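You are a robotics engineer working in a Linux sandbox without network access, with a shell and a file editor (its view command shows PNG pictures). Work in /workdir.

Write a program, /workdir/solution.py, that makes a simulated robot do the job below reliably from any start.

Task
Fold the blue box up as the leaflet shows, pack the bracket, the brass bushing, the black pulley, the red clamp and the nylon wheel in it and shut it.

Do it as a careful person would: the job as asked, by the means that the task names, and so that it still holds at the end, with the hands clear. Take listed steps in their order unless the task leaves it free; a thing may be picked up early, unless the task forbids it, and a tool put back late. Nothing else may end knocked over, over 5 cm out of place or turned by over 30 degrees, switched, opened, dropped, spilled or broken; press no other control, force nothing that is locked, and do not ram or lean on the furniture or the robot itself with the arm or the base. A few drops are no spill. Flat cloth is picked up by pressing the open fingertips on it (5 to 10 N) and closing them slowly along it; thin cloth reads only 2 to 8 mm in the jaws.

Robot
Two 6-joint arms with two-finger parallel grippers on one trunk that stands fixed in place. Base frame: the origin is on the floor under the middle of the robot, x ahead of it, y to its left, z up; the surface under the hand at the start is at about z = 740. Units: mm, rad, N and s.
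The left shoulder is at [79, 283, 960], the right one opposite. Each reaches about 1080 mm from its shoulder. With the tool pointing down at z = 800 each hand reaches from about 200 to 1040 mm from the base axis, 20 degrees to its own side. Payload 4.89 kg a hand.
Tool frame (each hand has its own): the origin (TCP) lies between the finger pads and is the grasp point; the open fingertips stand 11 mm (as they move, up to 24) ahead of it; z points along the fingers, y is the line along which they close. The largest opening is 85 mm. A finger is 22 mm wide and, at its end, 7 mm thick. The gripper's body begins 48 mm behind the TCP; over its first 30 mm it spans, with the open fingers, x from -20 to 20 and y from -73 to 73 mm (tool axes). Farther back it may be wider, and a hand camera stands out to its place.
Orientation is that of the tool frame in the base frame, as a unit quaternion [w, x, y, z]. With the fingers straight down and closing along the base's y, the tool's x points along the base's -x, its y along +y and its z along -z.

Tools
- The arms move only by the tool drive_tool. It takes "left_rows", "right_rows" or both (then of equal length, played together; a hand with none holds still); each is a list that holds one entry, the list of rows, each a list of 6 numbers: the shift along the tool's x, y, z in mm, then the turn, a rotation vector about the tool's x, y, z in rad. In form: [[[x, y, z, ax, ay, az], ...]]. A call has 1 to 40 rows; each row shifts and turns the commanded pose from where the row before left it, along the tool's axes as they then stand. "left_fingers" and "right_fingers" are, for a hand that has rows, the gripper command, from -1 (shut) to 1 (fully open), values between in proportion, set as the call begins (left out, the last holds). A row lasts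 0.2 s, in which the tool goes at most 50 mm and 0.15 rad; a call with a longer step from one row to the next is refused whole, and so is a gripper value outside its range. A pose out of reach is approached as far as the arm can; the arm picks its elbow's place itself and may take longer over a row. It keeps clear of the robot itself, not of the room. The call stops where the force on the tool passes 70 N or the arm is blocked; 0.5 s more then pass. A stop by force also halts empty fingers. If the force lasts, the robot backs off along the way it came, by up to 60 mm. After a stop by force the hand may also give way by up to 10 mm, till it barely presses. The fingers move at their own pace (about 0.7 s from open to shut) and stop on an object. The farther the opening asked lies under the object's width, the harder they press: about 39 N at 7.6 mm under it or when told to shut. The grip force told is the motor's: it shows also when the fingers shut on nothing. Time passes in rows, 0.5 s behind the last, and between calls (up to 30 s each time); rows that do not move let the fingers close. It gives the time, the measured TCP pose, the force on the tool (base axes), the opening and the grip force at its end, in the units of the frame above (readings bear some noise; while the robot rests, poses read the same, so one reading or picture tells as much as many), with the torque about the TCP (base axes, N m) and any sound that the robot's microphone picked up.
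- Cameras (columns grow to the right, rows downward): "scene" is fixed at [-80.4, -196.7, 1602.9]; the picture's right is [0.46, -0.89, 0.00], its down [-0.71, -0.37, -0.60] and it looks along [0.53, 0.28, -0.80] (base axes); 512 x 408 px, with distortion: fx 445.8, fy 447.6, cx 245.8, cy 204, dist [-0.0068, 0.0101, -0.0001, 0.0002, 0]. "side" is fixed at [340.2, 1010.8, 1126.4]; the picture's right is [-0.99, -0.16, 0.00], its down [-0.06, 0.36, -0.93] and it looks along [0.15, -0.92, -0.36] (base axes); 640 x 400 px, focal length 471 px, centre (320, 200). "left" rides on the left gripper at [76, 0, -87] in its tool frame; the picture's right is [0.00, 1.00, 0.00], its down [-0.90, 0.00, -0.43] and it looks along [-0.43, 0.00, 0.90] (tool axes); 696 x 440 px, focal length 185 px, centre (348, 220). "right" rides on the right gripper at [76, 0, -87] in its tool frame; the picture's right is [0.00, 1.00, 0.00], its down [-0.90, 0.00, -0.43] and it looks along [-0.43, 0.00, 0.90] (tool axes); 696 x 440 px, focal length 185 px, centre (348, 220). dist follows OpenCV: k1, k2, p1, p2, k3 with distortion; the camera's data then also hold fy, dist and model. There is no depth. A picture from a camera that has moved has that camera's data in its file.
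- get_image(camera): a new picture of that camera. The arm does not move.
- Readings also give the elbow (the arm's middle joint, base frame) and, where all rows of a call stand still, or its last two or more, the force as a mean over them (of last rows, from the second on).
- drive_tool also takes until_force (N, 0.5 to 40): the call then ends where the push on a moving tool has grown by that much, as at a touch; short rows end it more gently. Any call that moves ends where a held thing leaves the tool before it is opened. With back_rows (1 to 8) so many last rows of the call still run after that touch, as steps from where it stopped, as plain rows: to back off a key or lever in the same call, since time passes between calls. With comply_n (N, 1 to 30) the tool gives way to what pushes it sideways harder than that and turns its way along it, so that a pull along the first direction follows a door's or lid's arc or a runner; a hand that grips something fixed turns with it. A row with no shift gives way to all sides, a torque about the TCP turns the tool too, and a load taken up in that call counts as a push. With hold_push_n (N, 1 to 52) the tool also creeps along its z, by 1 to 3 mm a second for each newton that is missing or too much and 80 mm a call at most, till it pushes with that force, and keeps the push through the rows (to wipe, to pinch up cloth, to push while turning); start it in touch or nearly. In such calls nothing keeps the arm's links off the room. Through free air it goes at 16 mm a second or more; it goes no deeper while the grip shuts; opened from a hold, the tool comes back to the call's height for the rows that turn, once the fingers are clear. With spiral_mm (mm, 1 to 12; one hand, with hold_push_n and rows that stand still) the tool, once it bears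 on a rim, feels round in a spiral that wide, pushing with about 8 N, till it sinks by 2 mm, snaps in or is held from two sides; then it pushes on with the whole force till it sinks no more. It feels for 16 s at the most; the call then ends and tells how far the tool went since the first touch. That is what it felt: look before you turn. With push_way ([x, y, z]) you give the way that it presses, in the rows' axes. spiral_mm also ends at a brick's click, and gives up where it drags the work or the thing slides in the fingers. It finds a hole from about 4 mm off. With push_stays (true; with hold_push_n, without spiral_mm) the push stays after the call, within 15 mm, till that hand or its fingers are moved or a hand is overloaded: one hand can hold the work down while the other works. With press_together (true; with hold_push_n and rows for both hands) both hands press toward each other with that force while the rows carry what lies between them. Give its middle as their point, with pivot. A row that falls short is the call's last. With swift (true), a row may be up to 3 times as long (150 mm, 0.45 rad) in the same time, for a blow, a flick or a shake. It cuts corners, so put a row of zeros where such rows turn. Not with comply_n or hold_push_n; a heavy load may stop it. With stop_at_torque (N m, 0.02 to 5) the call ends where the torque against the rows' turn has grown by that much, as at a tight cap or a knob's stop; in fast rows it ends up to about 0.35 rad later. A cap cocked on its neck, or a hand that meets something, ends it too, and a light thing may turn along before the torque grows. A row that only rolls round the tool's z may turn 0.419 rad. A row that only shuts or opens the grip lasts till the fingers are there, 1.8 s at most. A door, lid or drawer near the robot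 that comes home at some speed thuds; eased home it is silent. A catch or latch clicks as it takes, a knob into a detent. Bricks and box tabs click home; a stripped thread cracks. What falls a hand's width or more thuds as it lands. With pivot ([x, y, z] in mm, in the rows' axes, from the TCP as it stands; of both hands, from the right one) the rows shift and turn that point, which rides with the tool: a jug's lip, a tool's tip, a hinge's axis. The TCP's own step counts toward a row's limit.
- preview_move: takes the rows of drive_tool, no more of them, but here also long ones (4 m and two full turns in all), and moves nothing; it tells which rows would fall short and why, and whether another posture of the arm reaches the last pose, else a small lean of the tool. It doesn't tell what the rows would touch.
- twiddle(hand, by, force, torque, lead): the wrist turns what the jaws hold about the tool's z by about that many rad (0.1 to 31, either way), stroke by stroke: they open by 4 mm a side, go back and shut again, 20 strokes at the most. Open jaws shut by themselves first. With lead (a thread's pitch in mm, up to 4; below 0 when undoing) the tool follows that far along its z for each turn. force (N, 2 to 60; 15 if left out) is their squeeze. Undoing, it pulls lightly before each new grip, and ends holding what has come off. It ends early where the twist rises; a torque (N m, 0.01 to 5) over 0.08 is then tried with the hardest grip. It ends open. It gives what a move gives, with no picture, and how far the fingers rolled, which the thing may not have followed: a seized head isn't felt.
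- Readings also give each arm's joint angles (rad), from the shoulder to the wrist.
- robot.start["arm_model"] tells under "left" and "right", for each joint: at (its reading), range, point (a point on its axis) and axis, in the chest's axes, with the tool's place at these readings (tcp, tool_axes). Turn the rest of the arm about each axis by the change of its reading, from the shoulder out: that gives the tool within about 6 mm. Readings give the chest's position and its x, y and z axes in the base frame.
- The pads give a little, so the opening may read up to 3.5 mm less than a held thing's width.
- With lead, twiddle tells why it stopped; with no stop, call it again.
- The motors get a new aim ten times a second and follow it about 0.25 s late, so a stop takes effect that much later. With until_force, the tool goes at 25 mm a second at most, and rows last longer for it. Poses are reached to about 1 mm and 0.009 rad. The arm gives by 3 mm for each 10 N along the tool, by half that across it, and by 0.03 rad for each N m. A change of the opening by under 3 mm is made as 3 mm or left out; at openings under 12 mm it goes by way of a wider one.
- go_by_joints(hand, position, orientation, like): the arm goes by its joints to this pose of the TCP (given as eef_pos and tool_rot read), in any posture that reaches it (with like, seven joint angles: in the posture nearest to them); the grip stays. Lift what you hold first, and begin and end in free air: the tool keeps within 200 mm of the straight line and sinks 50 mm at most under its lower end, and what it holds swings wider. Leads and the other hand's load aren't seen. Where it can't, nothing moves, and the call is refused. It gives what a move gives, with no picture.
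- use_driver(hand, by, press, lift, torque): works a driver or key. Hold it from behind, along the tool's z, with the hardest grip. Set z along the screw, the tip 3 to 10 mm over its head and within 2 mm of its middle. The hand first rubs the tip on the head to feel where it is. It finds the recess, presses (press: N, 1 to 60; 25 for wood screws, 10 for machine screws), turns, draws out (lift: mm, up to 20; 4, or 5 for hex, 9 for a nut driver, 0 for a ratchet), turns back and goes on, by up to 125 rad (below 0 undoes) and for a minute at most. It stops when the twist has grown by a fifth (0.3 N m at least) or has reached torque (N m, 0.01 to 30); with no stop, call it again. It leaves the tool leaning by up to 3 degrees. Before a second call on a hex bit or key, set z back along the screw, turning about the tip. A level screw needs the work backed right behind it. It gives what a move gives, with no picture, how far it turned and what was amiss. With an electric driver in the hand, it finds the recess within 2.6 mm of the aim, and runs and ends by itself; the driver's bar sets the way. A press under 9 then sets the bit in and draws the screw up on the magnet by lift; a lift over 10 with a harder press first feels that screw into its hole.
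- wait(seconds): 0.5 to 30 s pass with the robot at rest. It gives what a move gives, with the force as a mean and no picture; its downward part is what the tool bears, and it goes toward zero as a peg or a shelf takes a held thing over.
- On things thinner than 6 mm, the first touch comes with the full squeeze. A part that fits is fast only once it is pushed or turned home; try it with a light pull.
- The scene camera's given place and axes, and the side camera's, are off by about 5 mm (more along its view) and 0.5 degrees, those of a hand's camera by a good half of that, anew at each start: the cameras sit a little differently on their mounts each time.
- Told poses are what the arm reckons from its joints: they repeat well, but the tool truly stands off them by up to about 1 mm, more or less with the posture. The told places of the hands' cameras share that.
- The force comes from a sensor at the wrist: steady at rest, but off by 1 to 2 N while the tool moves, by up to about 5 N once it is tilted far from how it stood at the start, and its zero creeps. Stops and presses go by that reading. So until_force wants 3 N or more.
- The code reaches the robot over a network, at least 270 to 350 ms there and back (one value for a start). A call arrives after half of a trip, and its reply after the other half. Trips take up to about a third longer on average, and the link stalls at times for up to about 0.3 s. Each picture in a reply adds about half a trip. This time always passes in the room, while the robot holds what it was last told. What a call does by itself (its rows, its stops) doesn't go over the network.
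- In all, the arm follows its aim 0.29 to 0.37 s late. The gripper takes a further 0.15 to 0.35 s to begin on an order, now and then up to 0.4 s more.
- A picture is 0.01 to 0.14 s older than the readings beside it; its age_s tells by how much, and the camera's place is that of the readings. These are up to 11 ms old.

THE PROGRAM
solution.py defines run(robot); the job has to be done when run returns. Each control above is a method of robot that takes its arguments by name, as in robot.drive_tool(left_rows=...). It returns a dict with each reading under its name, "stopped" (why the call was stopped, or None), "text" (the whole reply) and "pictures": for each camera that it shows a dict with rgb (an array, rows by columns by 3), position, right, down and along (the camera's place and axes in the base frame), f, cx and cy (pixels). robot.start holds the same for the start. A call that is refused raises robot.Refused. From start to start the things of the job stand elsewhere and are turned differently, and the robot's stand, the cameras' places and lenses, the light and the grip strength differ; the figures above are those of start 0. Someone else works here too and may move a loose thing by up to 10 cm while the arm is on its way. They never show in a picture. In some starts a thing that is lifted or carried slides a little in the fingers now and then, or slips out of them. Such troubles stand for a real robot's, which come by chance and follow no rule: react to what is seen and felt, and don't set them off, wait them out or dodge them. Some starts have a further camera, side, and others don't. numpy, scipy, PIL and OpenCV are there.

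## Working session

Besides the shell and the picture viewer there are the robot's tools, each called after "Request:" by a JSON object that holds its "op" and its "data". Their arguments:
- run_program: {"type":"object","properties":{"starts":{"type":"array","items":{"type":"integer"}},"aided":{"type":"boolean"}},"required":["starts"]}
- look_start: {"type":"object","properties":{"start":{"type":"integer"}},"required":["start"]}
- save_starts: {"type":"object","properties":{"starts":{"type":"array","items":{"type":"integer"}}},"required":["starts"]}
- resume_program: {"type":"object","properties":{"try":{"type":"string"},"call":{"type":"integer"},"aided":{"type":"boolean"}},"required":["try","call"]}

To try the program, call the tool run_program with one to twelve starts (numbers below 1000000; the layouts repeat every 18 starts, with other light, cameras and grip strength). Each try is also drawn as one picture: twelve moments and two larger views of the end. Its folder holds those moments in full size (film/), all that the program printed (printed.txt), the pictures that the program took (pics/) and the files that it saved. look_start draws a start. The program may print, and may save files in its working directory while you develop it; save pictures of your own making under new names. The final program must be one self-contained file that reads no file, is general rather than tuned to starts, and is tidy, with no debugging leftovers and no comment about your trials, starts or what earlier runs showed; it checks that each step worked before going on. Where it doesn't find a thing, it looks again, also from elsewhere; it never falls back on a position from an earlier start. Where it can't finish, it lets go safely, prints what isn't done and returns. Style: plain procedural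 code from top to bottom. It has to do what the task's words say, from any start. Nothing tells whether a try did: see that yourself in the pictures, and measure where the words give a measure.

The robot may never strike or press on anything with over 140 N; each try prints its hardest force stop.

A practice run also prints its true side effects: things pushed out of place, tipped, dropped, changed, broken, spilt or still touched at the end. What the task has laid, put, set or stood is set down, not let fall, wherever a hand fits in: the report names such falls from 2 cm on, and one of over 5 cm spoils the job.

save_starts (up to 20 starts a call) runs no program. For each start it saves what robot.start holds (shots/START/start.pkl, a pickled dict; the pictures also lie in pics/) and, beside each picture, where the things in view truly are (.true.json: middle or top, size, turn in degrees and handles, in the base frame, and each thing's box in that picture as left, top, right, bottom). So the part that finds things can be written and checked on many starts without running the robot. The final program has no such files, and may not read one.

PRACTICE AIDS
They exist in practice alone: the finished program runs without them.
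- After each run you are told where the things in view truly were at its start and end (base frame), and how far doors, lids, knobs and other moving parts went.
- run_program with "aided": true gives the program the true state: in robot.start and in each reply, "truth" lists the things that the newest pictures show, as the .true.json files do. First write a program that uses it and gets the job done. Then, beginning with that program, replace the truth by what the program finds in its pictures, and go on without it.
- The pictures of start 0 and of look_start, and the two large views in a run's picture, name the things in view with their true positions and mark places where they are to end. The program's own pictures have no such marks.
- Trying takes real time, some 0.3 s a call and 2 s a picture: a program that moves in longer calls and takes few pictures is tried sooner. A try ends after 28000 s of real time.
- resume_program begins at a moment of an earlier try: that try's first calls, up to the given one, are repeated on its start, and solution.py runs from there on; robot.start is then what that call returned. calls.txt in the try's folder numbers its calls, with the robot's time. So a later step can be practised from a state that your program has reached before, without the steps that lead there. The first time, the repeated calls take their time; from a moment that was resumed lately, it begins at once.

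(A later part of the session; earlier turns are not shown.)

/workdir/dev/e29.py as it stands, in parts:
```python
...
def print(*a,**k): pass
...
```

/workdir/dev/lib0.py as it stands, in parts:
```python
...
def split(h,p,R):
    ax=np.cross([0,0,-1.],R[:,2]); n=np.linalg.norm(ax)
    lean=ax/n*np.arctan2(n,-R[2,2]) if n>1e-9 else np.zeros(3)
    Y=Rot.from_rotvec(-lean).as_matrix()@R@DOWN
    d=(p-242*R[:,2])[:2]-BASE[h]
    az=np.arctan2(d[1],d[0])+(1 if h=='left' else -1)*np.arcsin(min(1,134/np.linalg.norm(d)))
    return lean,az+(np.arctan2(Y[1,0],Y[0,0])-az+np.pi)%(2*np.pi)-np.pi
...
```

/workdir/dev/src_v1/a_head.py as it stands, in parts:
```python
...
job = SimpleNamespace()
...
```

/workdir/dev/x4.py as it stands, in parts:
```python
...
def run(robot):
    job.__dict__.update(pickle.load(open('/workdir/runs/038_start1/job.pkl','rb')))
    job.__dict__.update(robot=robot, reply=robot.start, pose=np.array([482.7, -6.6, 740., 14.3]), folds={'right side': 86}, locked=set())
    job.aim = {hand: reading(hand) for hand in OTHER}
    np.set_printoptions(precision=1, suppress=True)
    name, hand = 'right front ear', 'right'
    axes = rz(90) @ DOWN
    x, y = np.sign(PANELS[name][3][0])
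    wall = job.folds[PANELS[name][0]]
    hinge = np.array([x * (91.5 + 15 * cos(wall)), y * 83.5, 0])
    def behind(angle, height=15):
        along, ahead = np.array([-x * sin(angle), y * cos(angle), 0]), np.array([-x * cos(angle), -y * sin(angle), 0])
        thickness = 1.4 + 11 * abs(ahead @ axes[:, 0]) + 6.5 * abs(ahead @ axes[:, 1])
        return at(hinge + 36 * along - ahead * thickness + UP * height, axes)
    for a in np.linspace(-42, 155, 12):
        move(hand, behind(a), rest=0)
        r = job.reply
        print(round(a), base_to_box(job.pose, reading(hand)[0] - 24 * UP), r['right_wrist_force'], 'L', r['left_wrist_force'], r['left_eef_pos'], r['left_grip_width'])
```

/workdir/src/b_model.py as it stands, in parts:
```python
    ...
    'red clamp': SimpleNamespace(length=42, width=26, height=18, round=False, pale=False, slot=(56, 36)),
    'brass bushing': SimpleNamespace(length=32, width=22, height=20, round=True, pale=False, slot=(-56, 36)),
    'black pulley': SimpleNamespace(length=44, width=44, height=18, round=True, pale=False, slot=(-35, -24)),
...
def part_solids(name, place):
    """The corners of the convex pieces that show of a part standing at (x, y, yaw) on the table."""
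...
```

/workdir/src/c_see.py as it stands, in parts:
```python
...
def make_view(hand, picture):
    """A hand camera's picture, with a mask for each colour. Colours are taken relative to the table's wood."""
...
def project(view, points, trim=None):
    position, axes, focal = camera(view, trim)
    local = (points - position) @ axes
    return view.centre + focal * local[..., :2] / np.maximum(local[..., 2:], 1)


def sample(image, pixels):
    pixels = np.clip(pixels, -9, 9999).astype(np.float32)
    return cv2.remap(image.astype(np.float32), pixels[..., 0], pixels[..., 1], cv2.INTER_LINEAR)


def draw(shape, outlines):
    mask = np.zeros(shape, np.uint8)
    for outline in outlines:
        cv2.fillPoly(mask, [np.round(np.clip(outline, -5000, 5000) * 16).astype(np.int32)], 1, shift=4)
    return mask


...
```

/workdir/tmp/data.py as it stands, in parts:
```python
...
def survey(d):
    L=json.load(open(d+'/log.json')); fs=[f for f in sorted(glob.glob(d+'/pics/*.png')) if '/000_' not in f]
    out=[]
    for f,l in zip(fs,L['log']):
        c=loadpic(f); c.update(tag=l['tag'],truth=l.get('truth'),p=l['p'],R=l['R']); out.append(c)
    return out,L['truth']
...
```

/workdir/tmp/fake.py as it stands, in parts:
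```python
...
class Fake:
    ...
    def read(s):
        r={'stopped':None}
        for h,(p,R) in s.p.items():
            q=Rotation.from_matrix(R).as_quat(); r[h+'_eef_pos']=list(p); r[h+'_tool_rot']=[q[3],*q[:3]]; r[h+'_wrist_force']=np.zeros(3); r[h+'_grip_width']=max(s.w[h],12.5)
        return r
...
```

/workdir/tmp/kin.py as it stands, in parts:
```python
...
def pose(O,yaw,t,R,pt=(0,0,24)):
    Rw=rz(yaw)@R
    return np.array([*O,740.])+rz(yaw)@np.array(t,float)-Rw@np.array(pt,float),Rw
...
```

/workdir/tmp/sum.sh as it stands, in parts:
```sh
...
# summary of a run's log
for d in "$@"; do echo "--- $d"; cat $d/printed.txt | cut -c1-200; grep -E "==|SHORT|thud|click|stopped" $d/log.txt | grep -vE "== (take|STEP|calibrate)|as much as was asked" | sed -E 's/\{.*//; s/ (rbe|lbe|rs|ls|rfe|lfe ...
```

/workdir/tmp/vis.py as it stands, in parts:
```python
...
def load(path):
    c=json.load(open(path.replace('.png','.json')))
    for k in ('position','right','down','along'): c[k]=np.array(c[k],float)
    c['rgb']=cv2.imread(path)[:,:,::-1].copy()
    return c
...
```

View /workdir/tmp/a.png

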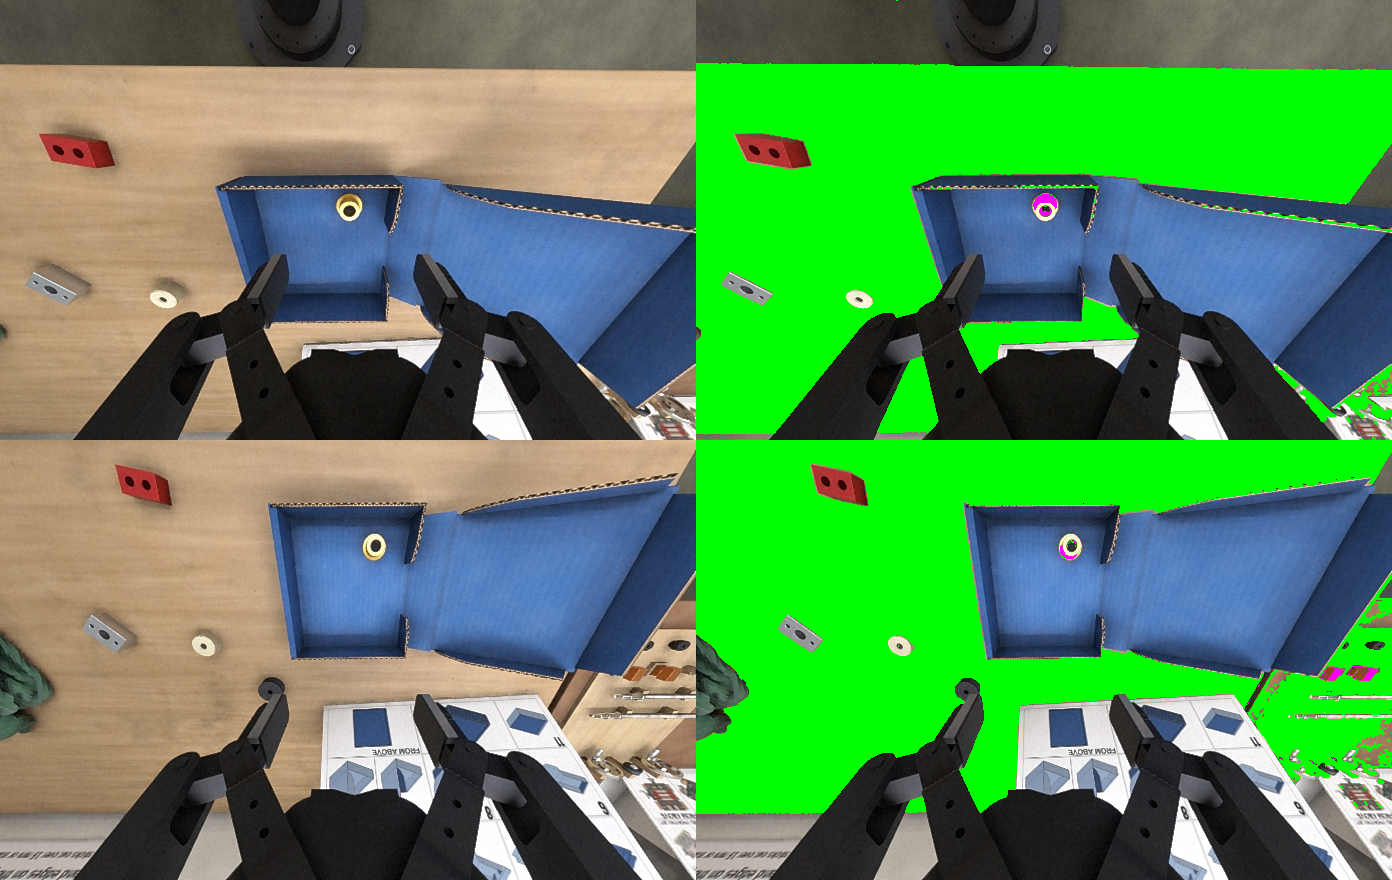

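```bash
cd /workdir; cat > tmp/t14.py <<'EOF'
import json, pickle, cv2, numpy as np, sys, time, glob, re
sys.path.insert(0, '/workdir'); import solution as S
from numpy import array
np.set_printoptions(precision=2, suppress=True, linewidth=200)
def pic(f):
    d = json.load(open(f + '.json')); d['rgb'] = cv2.imread(f + '.png')[..., ::-1]; return d
crops = []
for d in sorted(glob.glob('runs/05[03]_*')) + sorted(glob.glob('runs/05[4-9]_*')) * 0:
    S.job.__dict__.update(pickle.load(open(d + '/job.pkl', 'rb')))
    log = open(d + '/log.txt').read().split('\n')
    fs = [f[:-4] for f in sorted(glob.glob(d + '/pics/*.png')) if '/000_' not in f]
    pics = [i for i, l in enumerate(log) if ' PIC ' in l]
    assert len(fs) == len(pics)
    first = next(l for l in log if l.startswith('== survey'))
    places = {k: np.array([float(x) for x in v.split(',')]) for k, v in re.findall(r"'([a-z ]+)': array\(\[([^\]]*)\]", first)}
    def share(f, name, place):
        p = pic(f); v = S.make_view(f.split('_')[-1], p)
        mid = S.project(v, np.array([*place[:2], S.job.pose[2] + 15]))
        if S.sample(v.open, mid[None, None])[0, 0] < 0.5 or np.linalg.norm(place[:2] - v.position[:2]) > 2.2 * (v.position[2] - 755): return np.nan
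        m = S.draw(v.open.shape, [cv2.convexHull(S.project(v, s).astype(np.float32))[:, 0] for s in S.part_solids(name, place)])
        m = m + cv2.erode(m, np.ones((3, 3), np.uint8))
        if name == 'brass bushing':
            x, y = np.clip(mid, 24, (672, 416)).astype(int); c = p['rgb'][y - 24:y + 24, x - 24:x + 24, ::-1].copy(); c2 = c.copy()
            c2[v.masks[name][y - 24:y + 24, x - 24:x + 24]] = (255, 0, 255); c2[v.masks['wood'][y - 24:y + 24, x - 24:x + 24]] = (0, 255, 0); crops.append(np.vstack([c, c2]))
        return (m * v.masks[name]).sum() / m.sum()
    print(d)
    for name in S.PARTS:
        far = [share(f, name, places[name]) for f in fs[:6]]
        near = []
        for i, l in enumerate(log):
            if re.match(r'== take \w+ ' + name, l):
                k = max(j for j, q in enumerate(pics) if q < i)
                near.append(share(fs[k], name, np.array([float(x) for x in l[l.index('[') + 1:-1].split()])))
        print(f'  {name:14}', np.array(far), np.array(near))
while len(crops) % 14: crops.append(crops[0] * 0)
cv2.imwrite('tmp/a.png', cv2.resize(np.vstack([np.hstack(crops[i:i + 14]) for i in range(0, len(crops), 14)]), None, fx=2.4, fy=2.4))
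EOF
python tmp/t14.py
```

```text
runs/050_start0
  red clamp      [0.93 0.9   nan 0.9  0.89 0.84] [0.95 0.94]
  brass bushing  [0.96 0.95 0.99 0.98 0.96 0.97] [0.98 0.99]
  black pulley   [0.83 0.84 0.83 0.91 0.93 0.85] [0.96 0.96]
  bracket        [0.87 0.89  nan 0.93 0.94 0.91] [0.88 0.88]
  nylon wheel    [ nan 0.87  nan  nan 0.87 0.9 ] [0.86 0.89]
runs/050_start4
  red clamp      [0.83  nan  nan  nan 0.92 0.88] [0.94]
  brass bushing  [0.97 0.98  nan  nan 0.93 0.96] [0.97]
  black pulley   [0.74  nan 0.74 0.74  nan 0.73] [0.9  0.87]
  bracket        [0.84  nan  nan  nan  nan 0.83] [0.9]
  nylon wheel    [0.93  nan  nan 0.92 0.   0.89] [0.88 0.87]
runs/050_start6
  red clamp      [0.92 0.91 0.88  nan 0.9  0.84] [0.95]
  brass bushing  [0.96 0.98 0.99 0.99 0.98 0.91] [0.97 0.98]
  black pulley   [0.8  0.81 0.81 0.87 0.87 0.79] [0.91 0.92]
  bracket        [0.87 0.87  nan 0.94 0.94 0.95] [0.87 0.88]
  nylon wheel    [0.89  nan  nan 0.89  nan 0.89] [0.83 0.83]
runs/050_start9
  red clamp      [ nan 0.83  nan 0.83 0.88 0.83] [0.93]
  brass bushing  [ nan 0.95  nan 0.94 0.91 0.94] [0.99]
  black pulley   [ nan 0.75  nan  nan 0.76 0.79] [0.92 0.94]
  bracket        [0.46 0.87  nan 0.92 0.92 0.87] [0.85]
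  nylon wheel    [ nan 0.92  nan 0.87 0.91 0.89] [0.89]
runs/053_start2
  red clamp      [0.89 0.88 0.87  nan 0.89 0.86] [0.94]
  brass bushing  [0.95 0.98 0.97 0.97 0.94 0.94] [0.96 1.  ]
  black pulley   [0.84 0.84 0.83 0.91 0.94 0.87] [0.92 0.96]
  bracket        [0.87 0.89  nan 0.91 0.93 0.94] [0.88]
  nylon wheel    [0.89 0.9  0.83 0.85 0.92 0.92] [0.81 0.88]
runs/053_start3
  red clamp      [ nan 0.87  nan 0.89 0.89 0.88] [0.91]
  brass bushing  [ nan 0.98  nan 0.99 0.97 0.96] [0.99]
  black pulley   [0.83 0.82  nan 0.79 0.86 0.81] [0.95]
  bracket        [ nan 0.84  nan 0.92 0.93 0.88] [0.82]
  nylon wheel    [0.89 0.92  nan 0.89 0.94 0.95] [0.85 0.86]
runs/053_start5
  red clamp      [ nan 0.89  nan 0.87 0.88 0.86] [0.95]
  brass bushing  [ nan 0.97  nan 0.99 0.98 0.95] [0.99]
  black pulley   [0.35 0.77 0.81 0.86 0.89 0.8 ] [0.92 0.9 ]
  bracket        [0.25 0.84 0.85 0.95 0.97 0.93] [0.91]
  nylon wheel    [ nan 0.85  nan  nan 0.88 0.92] [0.87]
runs/053_start7
  red clamp      [0.87 0.83  nan 0.84 0.85 0.85] []
  brass bushing  [0.92 0.93 0.95 0.89 0.34 0.94] [0.81 0.51 0.49 0.5 ]
  black pulley   [0.79 0.83  nan 0.89  nan 0.88] [0.85]
  bracket        [0.82 0.84  nan 0.85 0.91 0.8 ] []
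  nylon wheel    [0.85 0.89 0.86 0.87 0.89 0.84] []
```

View /workdir/tmp/a.png

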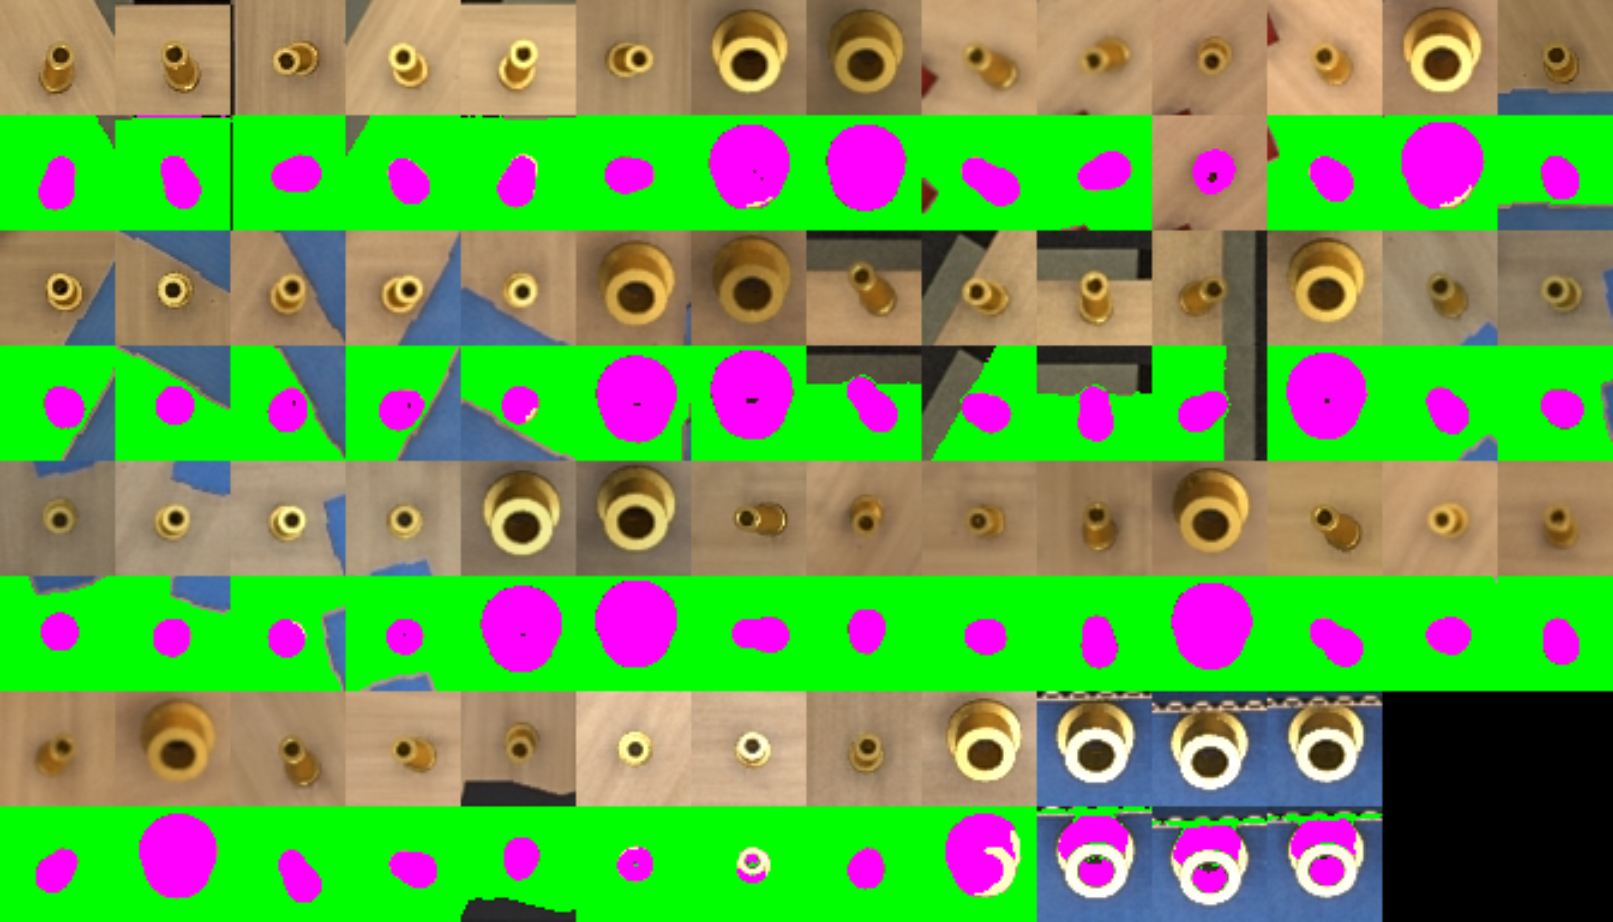

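Request:
{"op": "save_starts", "data": {"starts": [100,101,102,103,104,105,106,107,108,109,110,111,112,113,114,115,116,117,118,119]}}

```text
shots/100: start.pkl, pics/000_scene.true.json, pics/000_right.true.json, pics/000_left.true.json, pics/000_side.true.json
shots/101: start.pkl, pics/000_scene.true.json, pics/000_right.true.json, pics/000_left.true.json, pics/000_side.true.json
shots/102: start.pkl, pics/000_scene.true.json, pics/000_right.true.json, pics/000_left.true.json, pics/000_side.true.json
shots/103: start.pkl, pics/000_scene.true.json, pics/000_right.true.json, pics/000_left.true.json, pics/000_side.true.json
shots/104: start.pkl, pics/000_scene.true.json, pics/000_right.true.json, pics/000_left.true.json, pics/000_side.true.json
shots/105: start.pkl, pics/000_scene.true.json, pics/000_right.true.json, pics/000_left.true.json, pics/000_side.true.json
shots/106: start.pkl, pics/000_scene.true.json, pics/000_right.true.json, pics/000_left.true.json, pics/000_side.true.json
shots/107: start.pkl, pics/000_scene.true.json, pics/000_right.true.json, pics/000_left.true.json, pics/000_side.true.json
shots/108: start.pkl, pics/000_scene.true.json, pics/000_right.true.json, pics/000_left.true.json, pics/000_side.true.json
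shots/109: start.pkl, pics/000_scene.true.json, pics/000_right.true.json, pics/000_left.true.json, pics/000_side.true.json
shots/110: start.pkl, pics/000_scene.true.json, pics/000_right.true.json, pics/000_left.true.json, pics/000_side.true.json
shots/111: start.pkl, pics/000_scene.true.json, pics/000_right.true.json, pics/000_left.true.json, pics/000_side.true.json
shots/112: start.pkl, pics/000_scene.true.json, pics/000_right.true.json, pics/000_left.true.json, pics/000_side.true.json
shots/113: start.pkl, pics/000_scene.true.json, pics/000_right.true.json, pics/000_left.true.json, pics/000_side.true.json
shots/114: start.pkl, pics/000_scene.true.json, pics/000_right.true.json, pics/000_left.true.json, pics/000_side.true.json
shots/115: start.pkl, pics/000_scene.true.json, pics/000_right.true.json, pics/000_left.true.json, pics/000_side.true.json
shots/116: start.pkl, pics/000_scene.true.json, pics/000_right.true.json, pics/000_left.true.json, pics/000_side.true.json
shots/117: start.pkl, pics/000_scene.true.json, pics/000_right.true.json, pics/000_left.true.json, pics/000_side.true.json
shots/118: start.pkl, pics/000_scene.true.json, pics/000_right.true.json, pics/000_left.true.json, pics/000_side.true.json
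shots/119: start.pkl, pics/000_scene.true.json, pics/000_right.true.json, pics/000_left.true.json, pics/000_side.true.json
```

Request:
{"op": "save_starts", "data": {"starts": [120,121,122,123,124,125,126,127,128,129,130,131,132,133,134,135,136,137,138,139]}}

```text
shots/120: start.pkl, pics/000_scene.true.json, pics/000_right.true.json, pics/000_left.true.json, pics/000_side.true.json
shots/121: start.pkl, pics/000_scene.true.json, pics/000_right.true.json, pics/000_left.true.json, pics/000_side.true.json
shots/122: start.pkl, pics/000_scene.true.json, pics/000_right.true.json, pics/000_left.true.json, pics/000_side.true.json
shots/123: start.pkl, pics/000_scene.true.json, pics/000_right.true.json, pics/000_left.true.json, pics/000_side.true.json
shots/124: start.pkl, pics/000_scene.true.json, pics/000_right.true.json, pics/000_left.true.json, pics/000_side.true.json
shots/125: start.pkl, pics/000_scene.true.json, pics/000_right.true.json, pics/000_left.true.json, pics/000_side.true.json
shots/126: start.pkl, pics/000_scene.true.json, pics/000_right.true.json, pics/000_left.true.json, pics/000_side.true.json
shots/127: start.pkl, pics/000_scene.true.json, pics/000_right.true.json, pics/000_left.true.json, pics/000_side.true.json
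shots/128: start.pkl, pics/000_scene.true.json, pics/000_right.true.json, pics/000_left.true.json, pics/000_side.true.json
shots/129: start.pkl, pics/000_scene.true.json, pics/000_right.true.json, pics/000_left.true.json, pics/000_side.true.json
shots/130: start.pkl, pics/000_scene.true.json, pics/000_right.true.json, pics/000_left.true.json, pics/000_side.true.json
shots/131: start.pkl, pics/000_scene.true.json, pics/000_right.true.json, pics/000_left.true.json, pics/000_side.true.json
shots/132: start.pkl, pics/000_scene.true.json, pics/000_right.true.json, pics/000_left.true.json, pics/000_side.true.json
shots/133: start.pkl, pics/000_scene.true.json, pics/000_right.true.json, pics/000_left.true.json, pics/000_side.true.json
shots/134: start.pkl, pics/000_scene.true.json, pics/000_right.true.json, pics/000_left.true.json, pics/000_side.true.json
shots/135: start.pkl, pics/000_scene.true.json, pics/000_right.true.json, pics/000_left.true.json, pics/000_side.true.json
shots/136: start.pkl, pics/000_scene.true.json, pics/000_right.true.json, pics/000_left.true.json, pics/000_side.true.json
shots/137: start.pkl, pics/000_scene.true.json, pics/000_right.true.json, pics/000_left.true.json, pics/000_side.true.json
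shots/138: start.pkl, pics/000_scene.true.json, pics/000_right.true.json, pics/000_left.true.json, pics/000_side.true.json
shots/139: start.pkl, pics/000_scene.true.json, pics/000_right.true.json, pics/000_left.true.json, pics/000_side.true.json
```

```bash
cd /workdir; ls shots | tr '\n' ' '; ls shots/100 shots/100/pics; head -c 900 shots/100/pics/000_right.true.json
```

```text
0 1 10 100 101 102 103 104 105 106 107 108 109 11 110 111 112 113 114 115 116 117 118 119 12 120 121 122 123 124 125 126 127 128 129 13 130 131 132 133 134 135 136 137 138 139 14 15 16 17 2 3 4 5 6 7 8 9 shots/100:
pics
start.pkl

shots/100/pics:
000_left.json
000_left.png
000_left.true.json
000_right.json
000_right.png
000_right.true.json
000_scene.json
000_scene.png
000_scene.true.json
000_side.json
000_side.png
000_side.true.json
{"time_s": 0.0, "things": [{"name": "blue box", "centre": [464.0, 230.0, 741.0], "size": [183.0, 173.0, 3.0], "yaw": 29.0, "tilt": 0, "foot_top_z": [740.0, 743.0], "box": [617, 0, 696, 143]}, {"name": "bracket", "centre": [423.0, -68.0, 749.0], "size": [52.0, 36.0, 19.0], "yaw": -111.0, "tilt": 0, "foot_top_z": [740.0, 759.0], "box": [492, 1, 544, 52]}, {"name": "blue box inside", "top": [464.0, 231.0, 743.0], "size": [156.0, 136.0], "yaw": 29.0}, {"name": "brass bushing", "centre": [653.0, -149.0, 750.0], "size": [32.0, 32.0, 20.0], "yaw": -109.0, "tilt": 0, "foot_top_z": [740.0, 760.0], "box": [425, 169, 443, 184]}, {"name": "black pulley", "centre": [352.0, -165.0, 749.0], "size": [44.0, 44.0, 18.0], "yaw": -113.0, "tilt": 0, "foot_top_z": [740.0, 758.0]}, {"name": "red clamp", "centre": [696.0, -88.0, 749.0], "size": [42.0, 26.0, 18.0], "yaw": 130.0, "tilt": 0, "foot_top_z": [740.0, 
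```

```bash
cd /workdir && ls && wc -l src/*.py && cat src/a_head.py src/b_model.py
```

```text
build.sh
dev
pics
runs
shots
solution.py
src
start0
tmp
   15 src/a_head.py
  130 src/b_model.py
  239 src/c_see.py
  150 src/d_move.py
  297 src/e_room.py
  421 src/f_fold.py
 1252 total
"""Fold the blue box, pack the five parts in it and shut the lid."""
from types import SimpleNamespace

import cv2
import numpy as np
from scipy.ndimage import distance_transform_edt
from scipy.spatial.transform import Rotation

job = SimpleNamespace()


class Trouble(Exception):
    """A step did not go as it should."""


# ---------------------------------------------------------------- geometry
# Box frame: origin under the middle of the base, y towards the lid, z up. Lengths in mm, angles in degrees.
CARD = 2.8
TABLE_HEIGHT = 740.0  # roughly; it is then measured
UP = np.array([0.0, 0.0, 1.0])
FRONT_EDGE, BACK_EDGE = np.array([0, -88.0, 0]), np.array([0, 86.5, 0])


def turn(axis, degrees):
    return cv2.Rodrigues(np.radians(degrees) * np.array(axis, float))[0]


def rx(degrees):
    return turn((1, 0, 0), degrees)


def ry(degrees):
    return turn((0, 1, 0), degrees)


def rz(degrees):
    return turn((0, 0, 1), degrees)


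def cos(degrees):
    return np.cos(np.radians(degrees))


def sin(degrees):
    return np.sin(np.radians(degrees))


def wrap(degrees, period=360):
    return (degrees + period / 2) % period - period / 2


def blank_panels():
    """Each panel of the flat blank: parent, a point of its crease, the way it extends, its outline."""
    middle = {
        'base': (None, 0, 1, [(91.5, -86.5), (91.5, 86.5)]),
        'front wall': ('base', -86.5, -1, [(91.5, -135.5), (91.5, -86.5)]),
        'wall top': ('front wall', -135.5, -1, [(88.5, -142.5), (88.5, -135.5)]),
        'inner wall': ('wall top', -142.5, -1, [(33, -189.8), (34, -192.7), (66, -192.7), (67, -189.8), (86, -189.8),
                                               (88.5, -142.5)]),
        'back wall': ('base', 86.5, 1, [(91.5, 86.5), (91.5, 136)]),
        'lid': ('back wall', 136, 1, [(88, 136), (88, 299)]),
        'flap': ('lid', 299, 1, [(82.8, 299), (71, 341.5)]),
    }
    paired = {
        'side': ('base', (91.5, 0), (1, 0), [(91.5, -83.5), (140.8, -83.5), (140.8, 83.5), (91.5, 83.5)]),
        'front ear': ('side', (0, -83.5), (0, -1), [(95, -143.3), (128.6, -143.3), (139, -123), (139, -83.5),
                                                    (95, -83.5)]),
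        'back ear': ('side', (0, 83.5), (0, 1), [(95, 83.5), (139, 83.5), (139, 121), (128.6, 140.2), (95, 140.2)]),
        'wing': ('lid', (87.5, 0), (1, 0), [(87.5, 141.5), (100.6, 147.8), (111.2, 157.7), (121, 171.6),
                                            (128.5, 188), (128.5, 277.5), (87.5, 293.5)]),
    }
    panels = {}
    for name, (parent, y, way, half) in middle.items():
        panels[name] = (parent, (0, y), (0, way), np.array(half + [(-x, y) for x, y in half[::-1]], float))
    for side, sign in (('left ', -1), ('right ', 1)):
        for name, (parent, crease, way, outline) in paired.items():
            flip = np.array([sign, 1.0])
            panels[side + name] = (side + parent if parent == 'side' else parent, crease * flip, way * flip,
                                   (outline * flip)[::sign])
    return panels


PANELS = blank_panels()
# A part is taken across its width. The sides of a pale one mirror the table, so only its top shows in a picture.
PARTS = {
    'red clamp': SimpleNamespace(length=42, width=26, height=18, round=False, pale=False, slot=(56, 36)),
    'brass bushing': SimpleNamespace(length=32, width=22, height=20, round=True, pale=False, slot=(-56, 36)),
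    'black pulley': SimpleNamespace(length=44, width=44, height=18, round=True, pale=False, slot=(-35, -24)),
    'bracket': SimpleNamespace(length=52, width=36, height=19, round=False, pale=True, slot=(0, 36)),
    'nylon wheel': SimpleNamespace(length=36, width=36, height=20, round=True, pale=True, slot=(35, -24)),
}


def box_to_base(pose, points):
    """Points of the box frame in the robot's base frame, for a box at pose (x, y, z, yaw)."""
    return np.asarray(points, float) @ rz(pose[3]).T + pose[:3]


def base_to_box(pose, points):
    return (np.asarray(points, float) - pose[:3]) @ rz(pose[3])


def panel_faces(folds, eye):
    """The face of each panel that is turned to the eye, in the box frame, with the given creases folded.

    A negative angle of the back wall stands for the box rocked back: its lid on the table, its tray raised."""
    rock = rx(min(folds.get('back wall', 0), 0))
    placed, faces = {None: (rock, BACK_EDGE - rock @ BACK_EDGE)}, {}
    for name, (parent, crease, way, outline) in PANELS.items():
        axes, origin = placed[parent]
        hinge = np.array([*crease, CARD / 2])
        bend = turn((way[1], -way[0], 0), abs(folds.get(name, 0)))
        axes, origin = placed[name] = axes @ bend, origin + axes @ (hinge - bend @ hinge)
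        inside = (eye - origin) @ axes[:, 2] > CARD / 2
        face = np.c_[outline, np.full(len(outline), CARD * inside)] @ axes.T + origin
        faces[name] = face if inside else face[::-1]
    return faces


def part_solids(name, place):
    """The corners of the convex pieces that show of a part standing at (x, y, yaw) on the table."""
    part = PARTS[name]
    ring = np.array([(cos(angle), sin(angle)) for angle in range(0, 360, 20)]) / 2
    block = np.array([(1, 1), (-1, 1), (-1, -1), (1, -1)]) * [part.length, part.width] / 2
    pieces = [(ring * part.width if part.round else block, (part.height * part.pale, part.height))]
    if part.round and part.length > part.width:
        pieces.append((ring * part.length, (0, 5)))
    pose = np.array([place[0], place[1], job.pose[2], place[2]])
    return [box_to_base(pose, [(x, y, z) for x, y in outline for z in heights]) for outline, heights in pieces]


def climb(score, values, steps, rounds):
    """Pattern search for the highest score; the steps are halved from round to round."""
    values, best = np.array(values, float), score(values)
    moves = np.vstack([np.diag(steps), -np.diag(steps)])[np.tile(steps, 2) != 0]
    for _ in range(rounds):
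        for _ in range(12):
            scores = [score(values + move) for move in moves]
            if max(scores) <= best:
                break
            values, best = values + moves[np.argmax(scores)], max(scores)
        moves = moves / 2
    return values, best
```

```bash
cd /workdir && cat src/c_see.py
```

```text
# ---------------------------------------------------------------- pictures
def make_view(hand, picture):
    """A hand camera's picture, with a mask for each colour. Colours are taken relative to the table's wood."""
    rgb = picture['rgb'].astype(np.float32)
    red, green, blue = cv2.split(np.log(cv2.GaussianBlur(rgb, (0, 0), 0.8) + 8))
    warm = (red - blue > 0.2) & (red - green > 0.05) & (red - green < 0.4) & (red > 4)
    redness, coolness, light = (level - np.median(level[warm] if warm.any() else level)
                                for level in (red - green, blue - green, green))
    grey = (redness < -0.075) & (redness > -0.33) & (coolness > 0.04)
    masks = {
        'wood': (np.abs(redness) < 0.075) & (np.abs(coolness) < 0.12) & (light > -1),
        'blue': (coolness - redness > 0.85) & (coolness > 0.4),
        'bracket': grey & (coolness > 0.18) & (light > -0.25),
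        'brass bushing': (coolness < -0.15) & (redness < 0.3),
        'black pulley': grey & (coolness > 0.15) & (light < 0) | (light < -1) & (np.abs(redness + 0.1) < 0.15),
        'red clamp': redness > 0.42,
        'nylon wheel': grey & (coolness < 0.21) & (light > 0.1),
    }
    centre = np.array([picture['cx'], picture['cy']]) - 0.5
    gripper = np.array([(0, 0.6), (0.3, 0.6), (0.3, 0.1), (0.58, 0.1), (0.8, 0.4), (1.15, 0.45), (2.4, 1.8), (0, 1.8)])
    hidden = draw(red.shape, [centre + picture['f'] * gripper * [sign, 1] for sign in (-1, 1)])
    return SimpleNamespace(
        hand=hand, position=np.array(picture['position']), focal=picture['f'], centre=centre,
        axes=np.array([picture['right'], picture['down'], picture['along']]).T,
        masks=masks, open=hidden == 0, blueness=rgb[..., 2] - 0.55 * rgb[..., 0],
        box_gain=(1.25 * masks['blue'] - 0.75 * masks['wood'] - 0.25).astype(np.float32))


def camera(view, trim=None):
    """Place, axes and focal length of a view's camera, corrected for how it sits on its mount."""
    trim = job.trim[view.hand] if trim is None else trim
    return view.position + view.axes @ trim[:3], view.axes @ turn(trim[3:6], 1), view.focal * (1 + trim[6] / 100)


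def project(view, points, trim=None):
    position, axes, focal = camera(view, trim)
    local = (points - position) @ axes
    return view.centre + focal * local[..., :2] / np.maximum(local[..., 2:], 1)


def sample(image, pixels):
    pixels = np.clip(pixels, -9, 9999).astype(np.float32)
    return cv2.remap(image.astype(np.float32), pixels[..., 0], pixels[..., 1], cv2.INTER_LINEAR)


def draw(shape, outlines):
    mask = np.zeros(shape, np.uint8)
    for outline in outlines:
        cv2.fillPoly(mask, [np.round(np.clip(outline, -5000, 5000) * 16).astype(np.int32)], 1, shift=4)
    return mask


def gain_within(gain, outlines):
    """The sum of an image over the outlines. Drawing adds half a pixel all round, which is taken off again."""
    mask = draw(gain.shape, outlines)
    return float((gain * (mask + cv2.erode(mask, np.ones((3, 3), np.uint8)))).sum()) / 2


# ---------------------------------------------------------------- finding the box
def box_outlines(view, pose, folds):
    faces = panel_faces(folds, base_to_box(pose, camera(view)[0]))
    return faces, [project(view, box_to_base(pose, face)) for face in faces.values()]


def box_score(views, pose, folds):
    return sum(gain_within(view.box_gain, box_outlines(view, pose, folds)[1]) for view in views)


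def box_edges(view, pose, reach):
    """Points on the box's rim, each with its outward way in the picture and the pixel where blue really ends."""
    faces, outlines = box_outlines(view, pose, job.folds)
    loose, points, ahead = set(), [], []
    for name, face in faces.items():
        if job.folds.get(name, 0) > 0 and name not in job.locked or PANELS[name][0] in loose:
            loose.add(name)
        else:
            for start, end in zip(face, np.roll(face, -1, 0)):
                length = np.linalg.norm(end - start)
                for along in np.arange(4, length - 3, 6):
                    points.append(start + (end - start) * along / length)
                    ahead.append(start + (end - start) * (along + 1) / length)
    points = np.array(points)
    pixels = project(view, box_to_base(pose, points))
    tangent = project(view, box_to_base(pose, ahead)) - pixels
    normal = tangent[:, ::-1] * [-1, 1] / (np.linalg.norm(tangent, axis=1, keepdims=True) + 1e-9)
    steps = np.arange(-reach - 5, reach + 5.1, 0.5)
    lines = pixels[:, None] + normal[:, None] * steps[:, None]
    covered, wood, blue, level = (sample(image, lines) for image in (
        draw(view.open.shape, outlines), view.masks['wood'], view.masks['blue'], view.blueness))
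    rim = (covered[:, (steps >= 2) & (steps <= 6)].max(1) < 0.5) & (covered[:, steps == -3][:, 0] > 0.5)
    inner, outer = level[:, 4:-16], level[:, 16:-4]
    excess = [level[:, 10 + k:level.shape[1] - 10 + k] - (inner + outer) / 2 for k in (0, 1)]
    crossing = (excess[0] > 0) & (excess[1] <= 0) & (inner > outer + 12)
    crossing &= (blue[:, 4:-16] > 0.5) & (wood[:, 20:] > 0.5)
    offset = np.where(crossing, steps[10:-10] + 0.5 * excess[0] / np.maximum(excess[0] - excess[1], 1e-6), 99)
    offset = offset[np.arange(len(offset)), np.abs(offset).argmin(1)]
    found = rim & (offset < 99)
    return points[found], normal[found], (pixels + normal * offset[:, None])[found]


def fit_box(views, pose, calibrate=False):
    """Refine the box's pose on its rim, and on request the cameras' mounts and the table's height with it.

    Returns the pose and how many rim points agree with it."""
    hands = sorted({view.hand for view in views}) if calibrate else []
    height = 10 if calibrate and not job.felt else 1e-3
    spread = np.array([40, 40, height, 10, 0.4] + [3, 3, 4, 0.4, 0.4, 0.4, 1.5] * len(hands))
    prior = np.concatenate([pose, [-0.2], np.zeros(7 * len(hands))])
    values = np.concatenate([prior[:5]] + [job.trim[hand] for hand in hands])

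    def misses(values, edges):
        trims = {hand: values[5 + 7 * k:12 + 7 * k] for k, hand in enumerate(hands)}
        return values[4] + np.concatenate([
            ((project(view, box_to_base(values[:4], points), trims.get(view.hand)) - seen) * normal).sum(1)
            for view, (points, normal, seen) in zip(views, edges)])

    for reach in (14, 9, 5, 3, 3):
        edges = [box_edges(view, values[:4], reach) for view in views]
        for _ in range(3):
            miss = misses(values, edges)
            slope = np.stack([(misses(values + step, edges) - miss) / 0.01 for step in 0.01 * np.eye(len(values))], 1)
            weight = 1 / (1 + (miss / (reach / 5)) ** 2)
            values -= np.linalg.solve(slope.T @ (slope * weight[:, None]) + np.diag(spread ** -2),
                                      slope.T @ (weight * miss) + (values - prior) / spread ** 2)
        job.trim.update({hand: values[5 + 7 * k:12 + 7 * k].copy() for k, hand in enumerate(hands)})
    return values[:4], int((np.abs(misses(values, edges)) < 1).sum())


def fold_angle(views, name, angles):
    """The angle of a crease that fits the pictures best."""
    scores = [box_score(views, job.pose, {**job.folds, name: angle}) for angle in angles]
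    return float(angles[int(np.argmax(scores))])


# ---------------------------------------------------------------- the table from above
CELL = 4
GRID = np.stack(np.meshgrid(np.arange(100, 1300, CELL), np.arange(-800, 900, CELL), indexing='ij'), -1).astype(float)


def cells(points):
    """Where points of the base frame lie in a map, as columns and rows."""
    return ((np.asarray(points)[..., :2] - GRID[0, 0]) / CELL)[..., ::-1]


def read_map(image, points):
    where = cells(points)
    column, row = np.clip(np.round(where.reshape(-1, 2)).astype(int), 0, np.array(image.shape[::-1]) - 1).T
    return image[row, column].reshape(where.shape[:-1])


def distance_to(mask):
    return distance_transform_edt(~mask) * CELL if mask.any() else np.full(mask.shape, 999.0)


def colour_map(views, colour, height):
    """For each cell at that height, the share of the views that show this colour there."""
    points = np.dstack([GRID, np.full(GRID.shape[:2], height)])
    hits, seen = 0, 0.2
    for view in views:
        pixels = project(view, points)
        steep = np.linalg.norm(GRID - view.position[:2], axis=2) < 2.2 * (view.position[2] - height)
        hits += sample(view.masks[colour] & view.open, pixels) * steep
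        seen += sample(view.open, pixels) * steep
    return hits / seen


def find_blank(views, height):
    """The flat blank's pose: the largest blue patch on the table, tried either way round."""
    _, labels, stats, _ = cv2.connectedComponentsWithStats((colour_map(views, 'blue', height) > 0.6).astype(np.uint8))
    if len(stats) < 2:
        raise Trouble('no blue blank in view')
    patch = GRID[labels == 1 + stats[1:, cv2.CC_STAT_AREA].argmax()]
    way = np.linalg.eigh(np.cov(patch.T))[1][:, 1]
    guesses = [[*(patch.mean(0) - 67 * end), height, np.degrees(np.arctan2(-end[0], end[1]))] for end in (way, -way)]
    fits = [climb(lambda pose: box_score(views, pose, {}), guess, [8, 8, 0, 2], 2) for guess in guesses]
    return max(fits, key=lambda fit: fit[1])[0]


def map_table(views):
    """Map how far each cell lies inside the table's edge, and how far from bulky things such as the leaflet."""
    wood = colour_map(views, 'wood', job.pose[2]) > 0.45
    wood = distance_to(distance_to(~wood) > 8) <= 8
    faces = panel_faces(job.folds, 500 * UP).values()
    box = distance_to(draw(wood.shape, [cells(box_to_base(job.pose, face)) for face in faces]) > 0) <= 6
    labels = cv2.connectedComponents((wood | box).astype(np.uint8), connectivity=4)[1]
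    corners = np.argwhere(wood & (labels == read_map(labels, job.pose)))[:, ::-1].astype(np.int32)
    if len(corners) < 1000:
        raise Trouble('no table in view')
    table = draw(wood.shape, [cv2.convexHull(corners)[:, 0]]) > 0
    job.inside = distance_to(~table) - distance_to(table) - CELL / 2 * np.where(table, 1, -1)
    other = table & ~wood & ~box
    job.room = distance_to(other & (distance_to(distance_to(~other) > 36) < 66))


# ---------------------------------------------------------------- finding the parts
def fit_part(views, name, guess):
    """A part's place (x, y, yaw) by its outline, and the share of that outline which shows the part's colour."""
    def outlines(view, place):
        return [cv2.convexHull(project(view, solid).astype(np.float32))[:, 0] for solid in part_solids(name, place)]

    patches = []
    for view in views:
        middle = project(view, np.array([*guess[:2], job.pose[2] + 10]))
        if sample(view.open, middle[None, None])[0, 0] > 0.5:
            left, top = np.maximum(middle.astype(int) - 70, 0)
            own, wood, blue, seen = (mask[top:top + 140, left:left + 140] for mask in (
                view.masks[name], view.masks['wood'], view.masks['blue'], view.open))
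            gain = np.where(own, 1, np.where(wood | blue, -1, 0.2)) * seen
            patches.append((view, np.array([left, top]), gain, own & seen, seen))

    def total(place, layer):
        return sum(gain_within(patch[layer], [outline - patch[1] for outline in outlines(patch[0], place)])
                   for patch in patches)

    yaws = [0] if PARTS[name].round else [0, 60, 120]
    fits = [climb(lambda place: total(place, 2), [*guess[:2], yaw], [4, 4, 16 * (len(yaws) > 1)], 4) for yaw in yaws]
    place = max(fits, key=lambda fit: fit[1])[0]
    return place, total(place, 3) / max(total(place, 4), 1)


def find_part(views, name, region):
    """The place of a part within a region of the map, or None."""
    share = colour_map(views, name, job.pose[2] + 15).astype(np.float32)
    peaks = cv2.GaussianBlur(share, (0, 0), 9 / CELL) - 2 * cv2.GaussianBlur(share, (0, 0), 45 / CELL)
    peaks = peaks * region
    for other, place in job.places.items():
        if other != name:
            peaks[np.linalg.norm(GRID - place[:2], axis=2) < 20] = 0
    for _ in range(3):
        if peaks.max() < 0.15:
            break
        guess = GRID[np.unravel_index(peaks.argmax(), peaks.shape)]
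        place, match = fit_part(views, name, guess)
        if match > 0.5:
            return place
        peaks[np.linalg.norm(GRID - guess, axis=2) < 30] = 0
    return None
```

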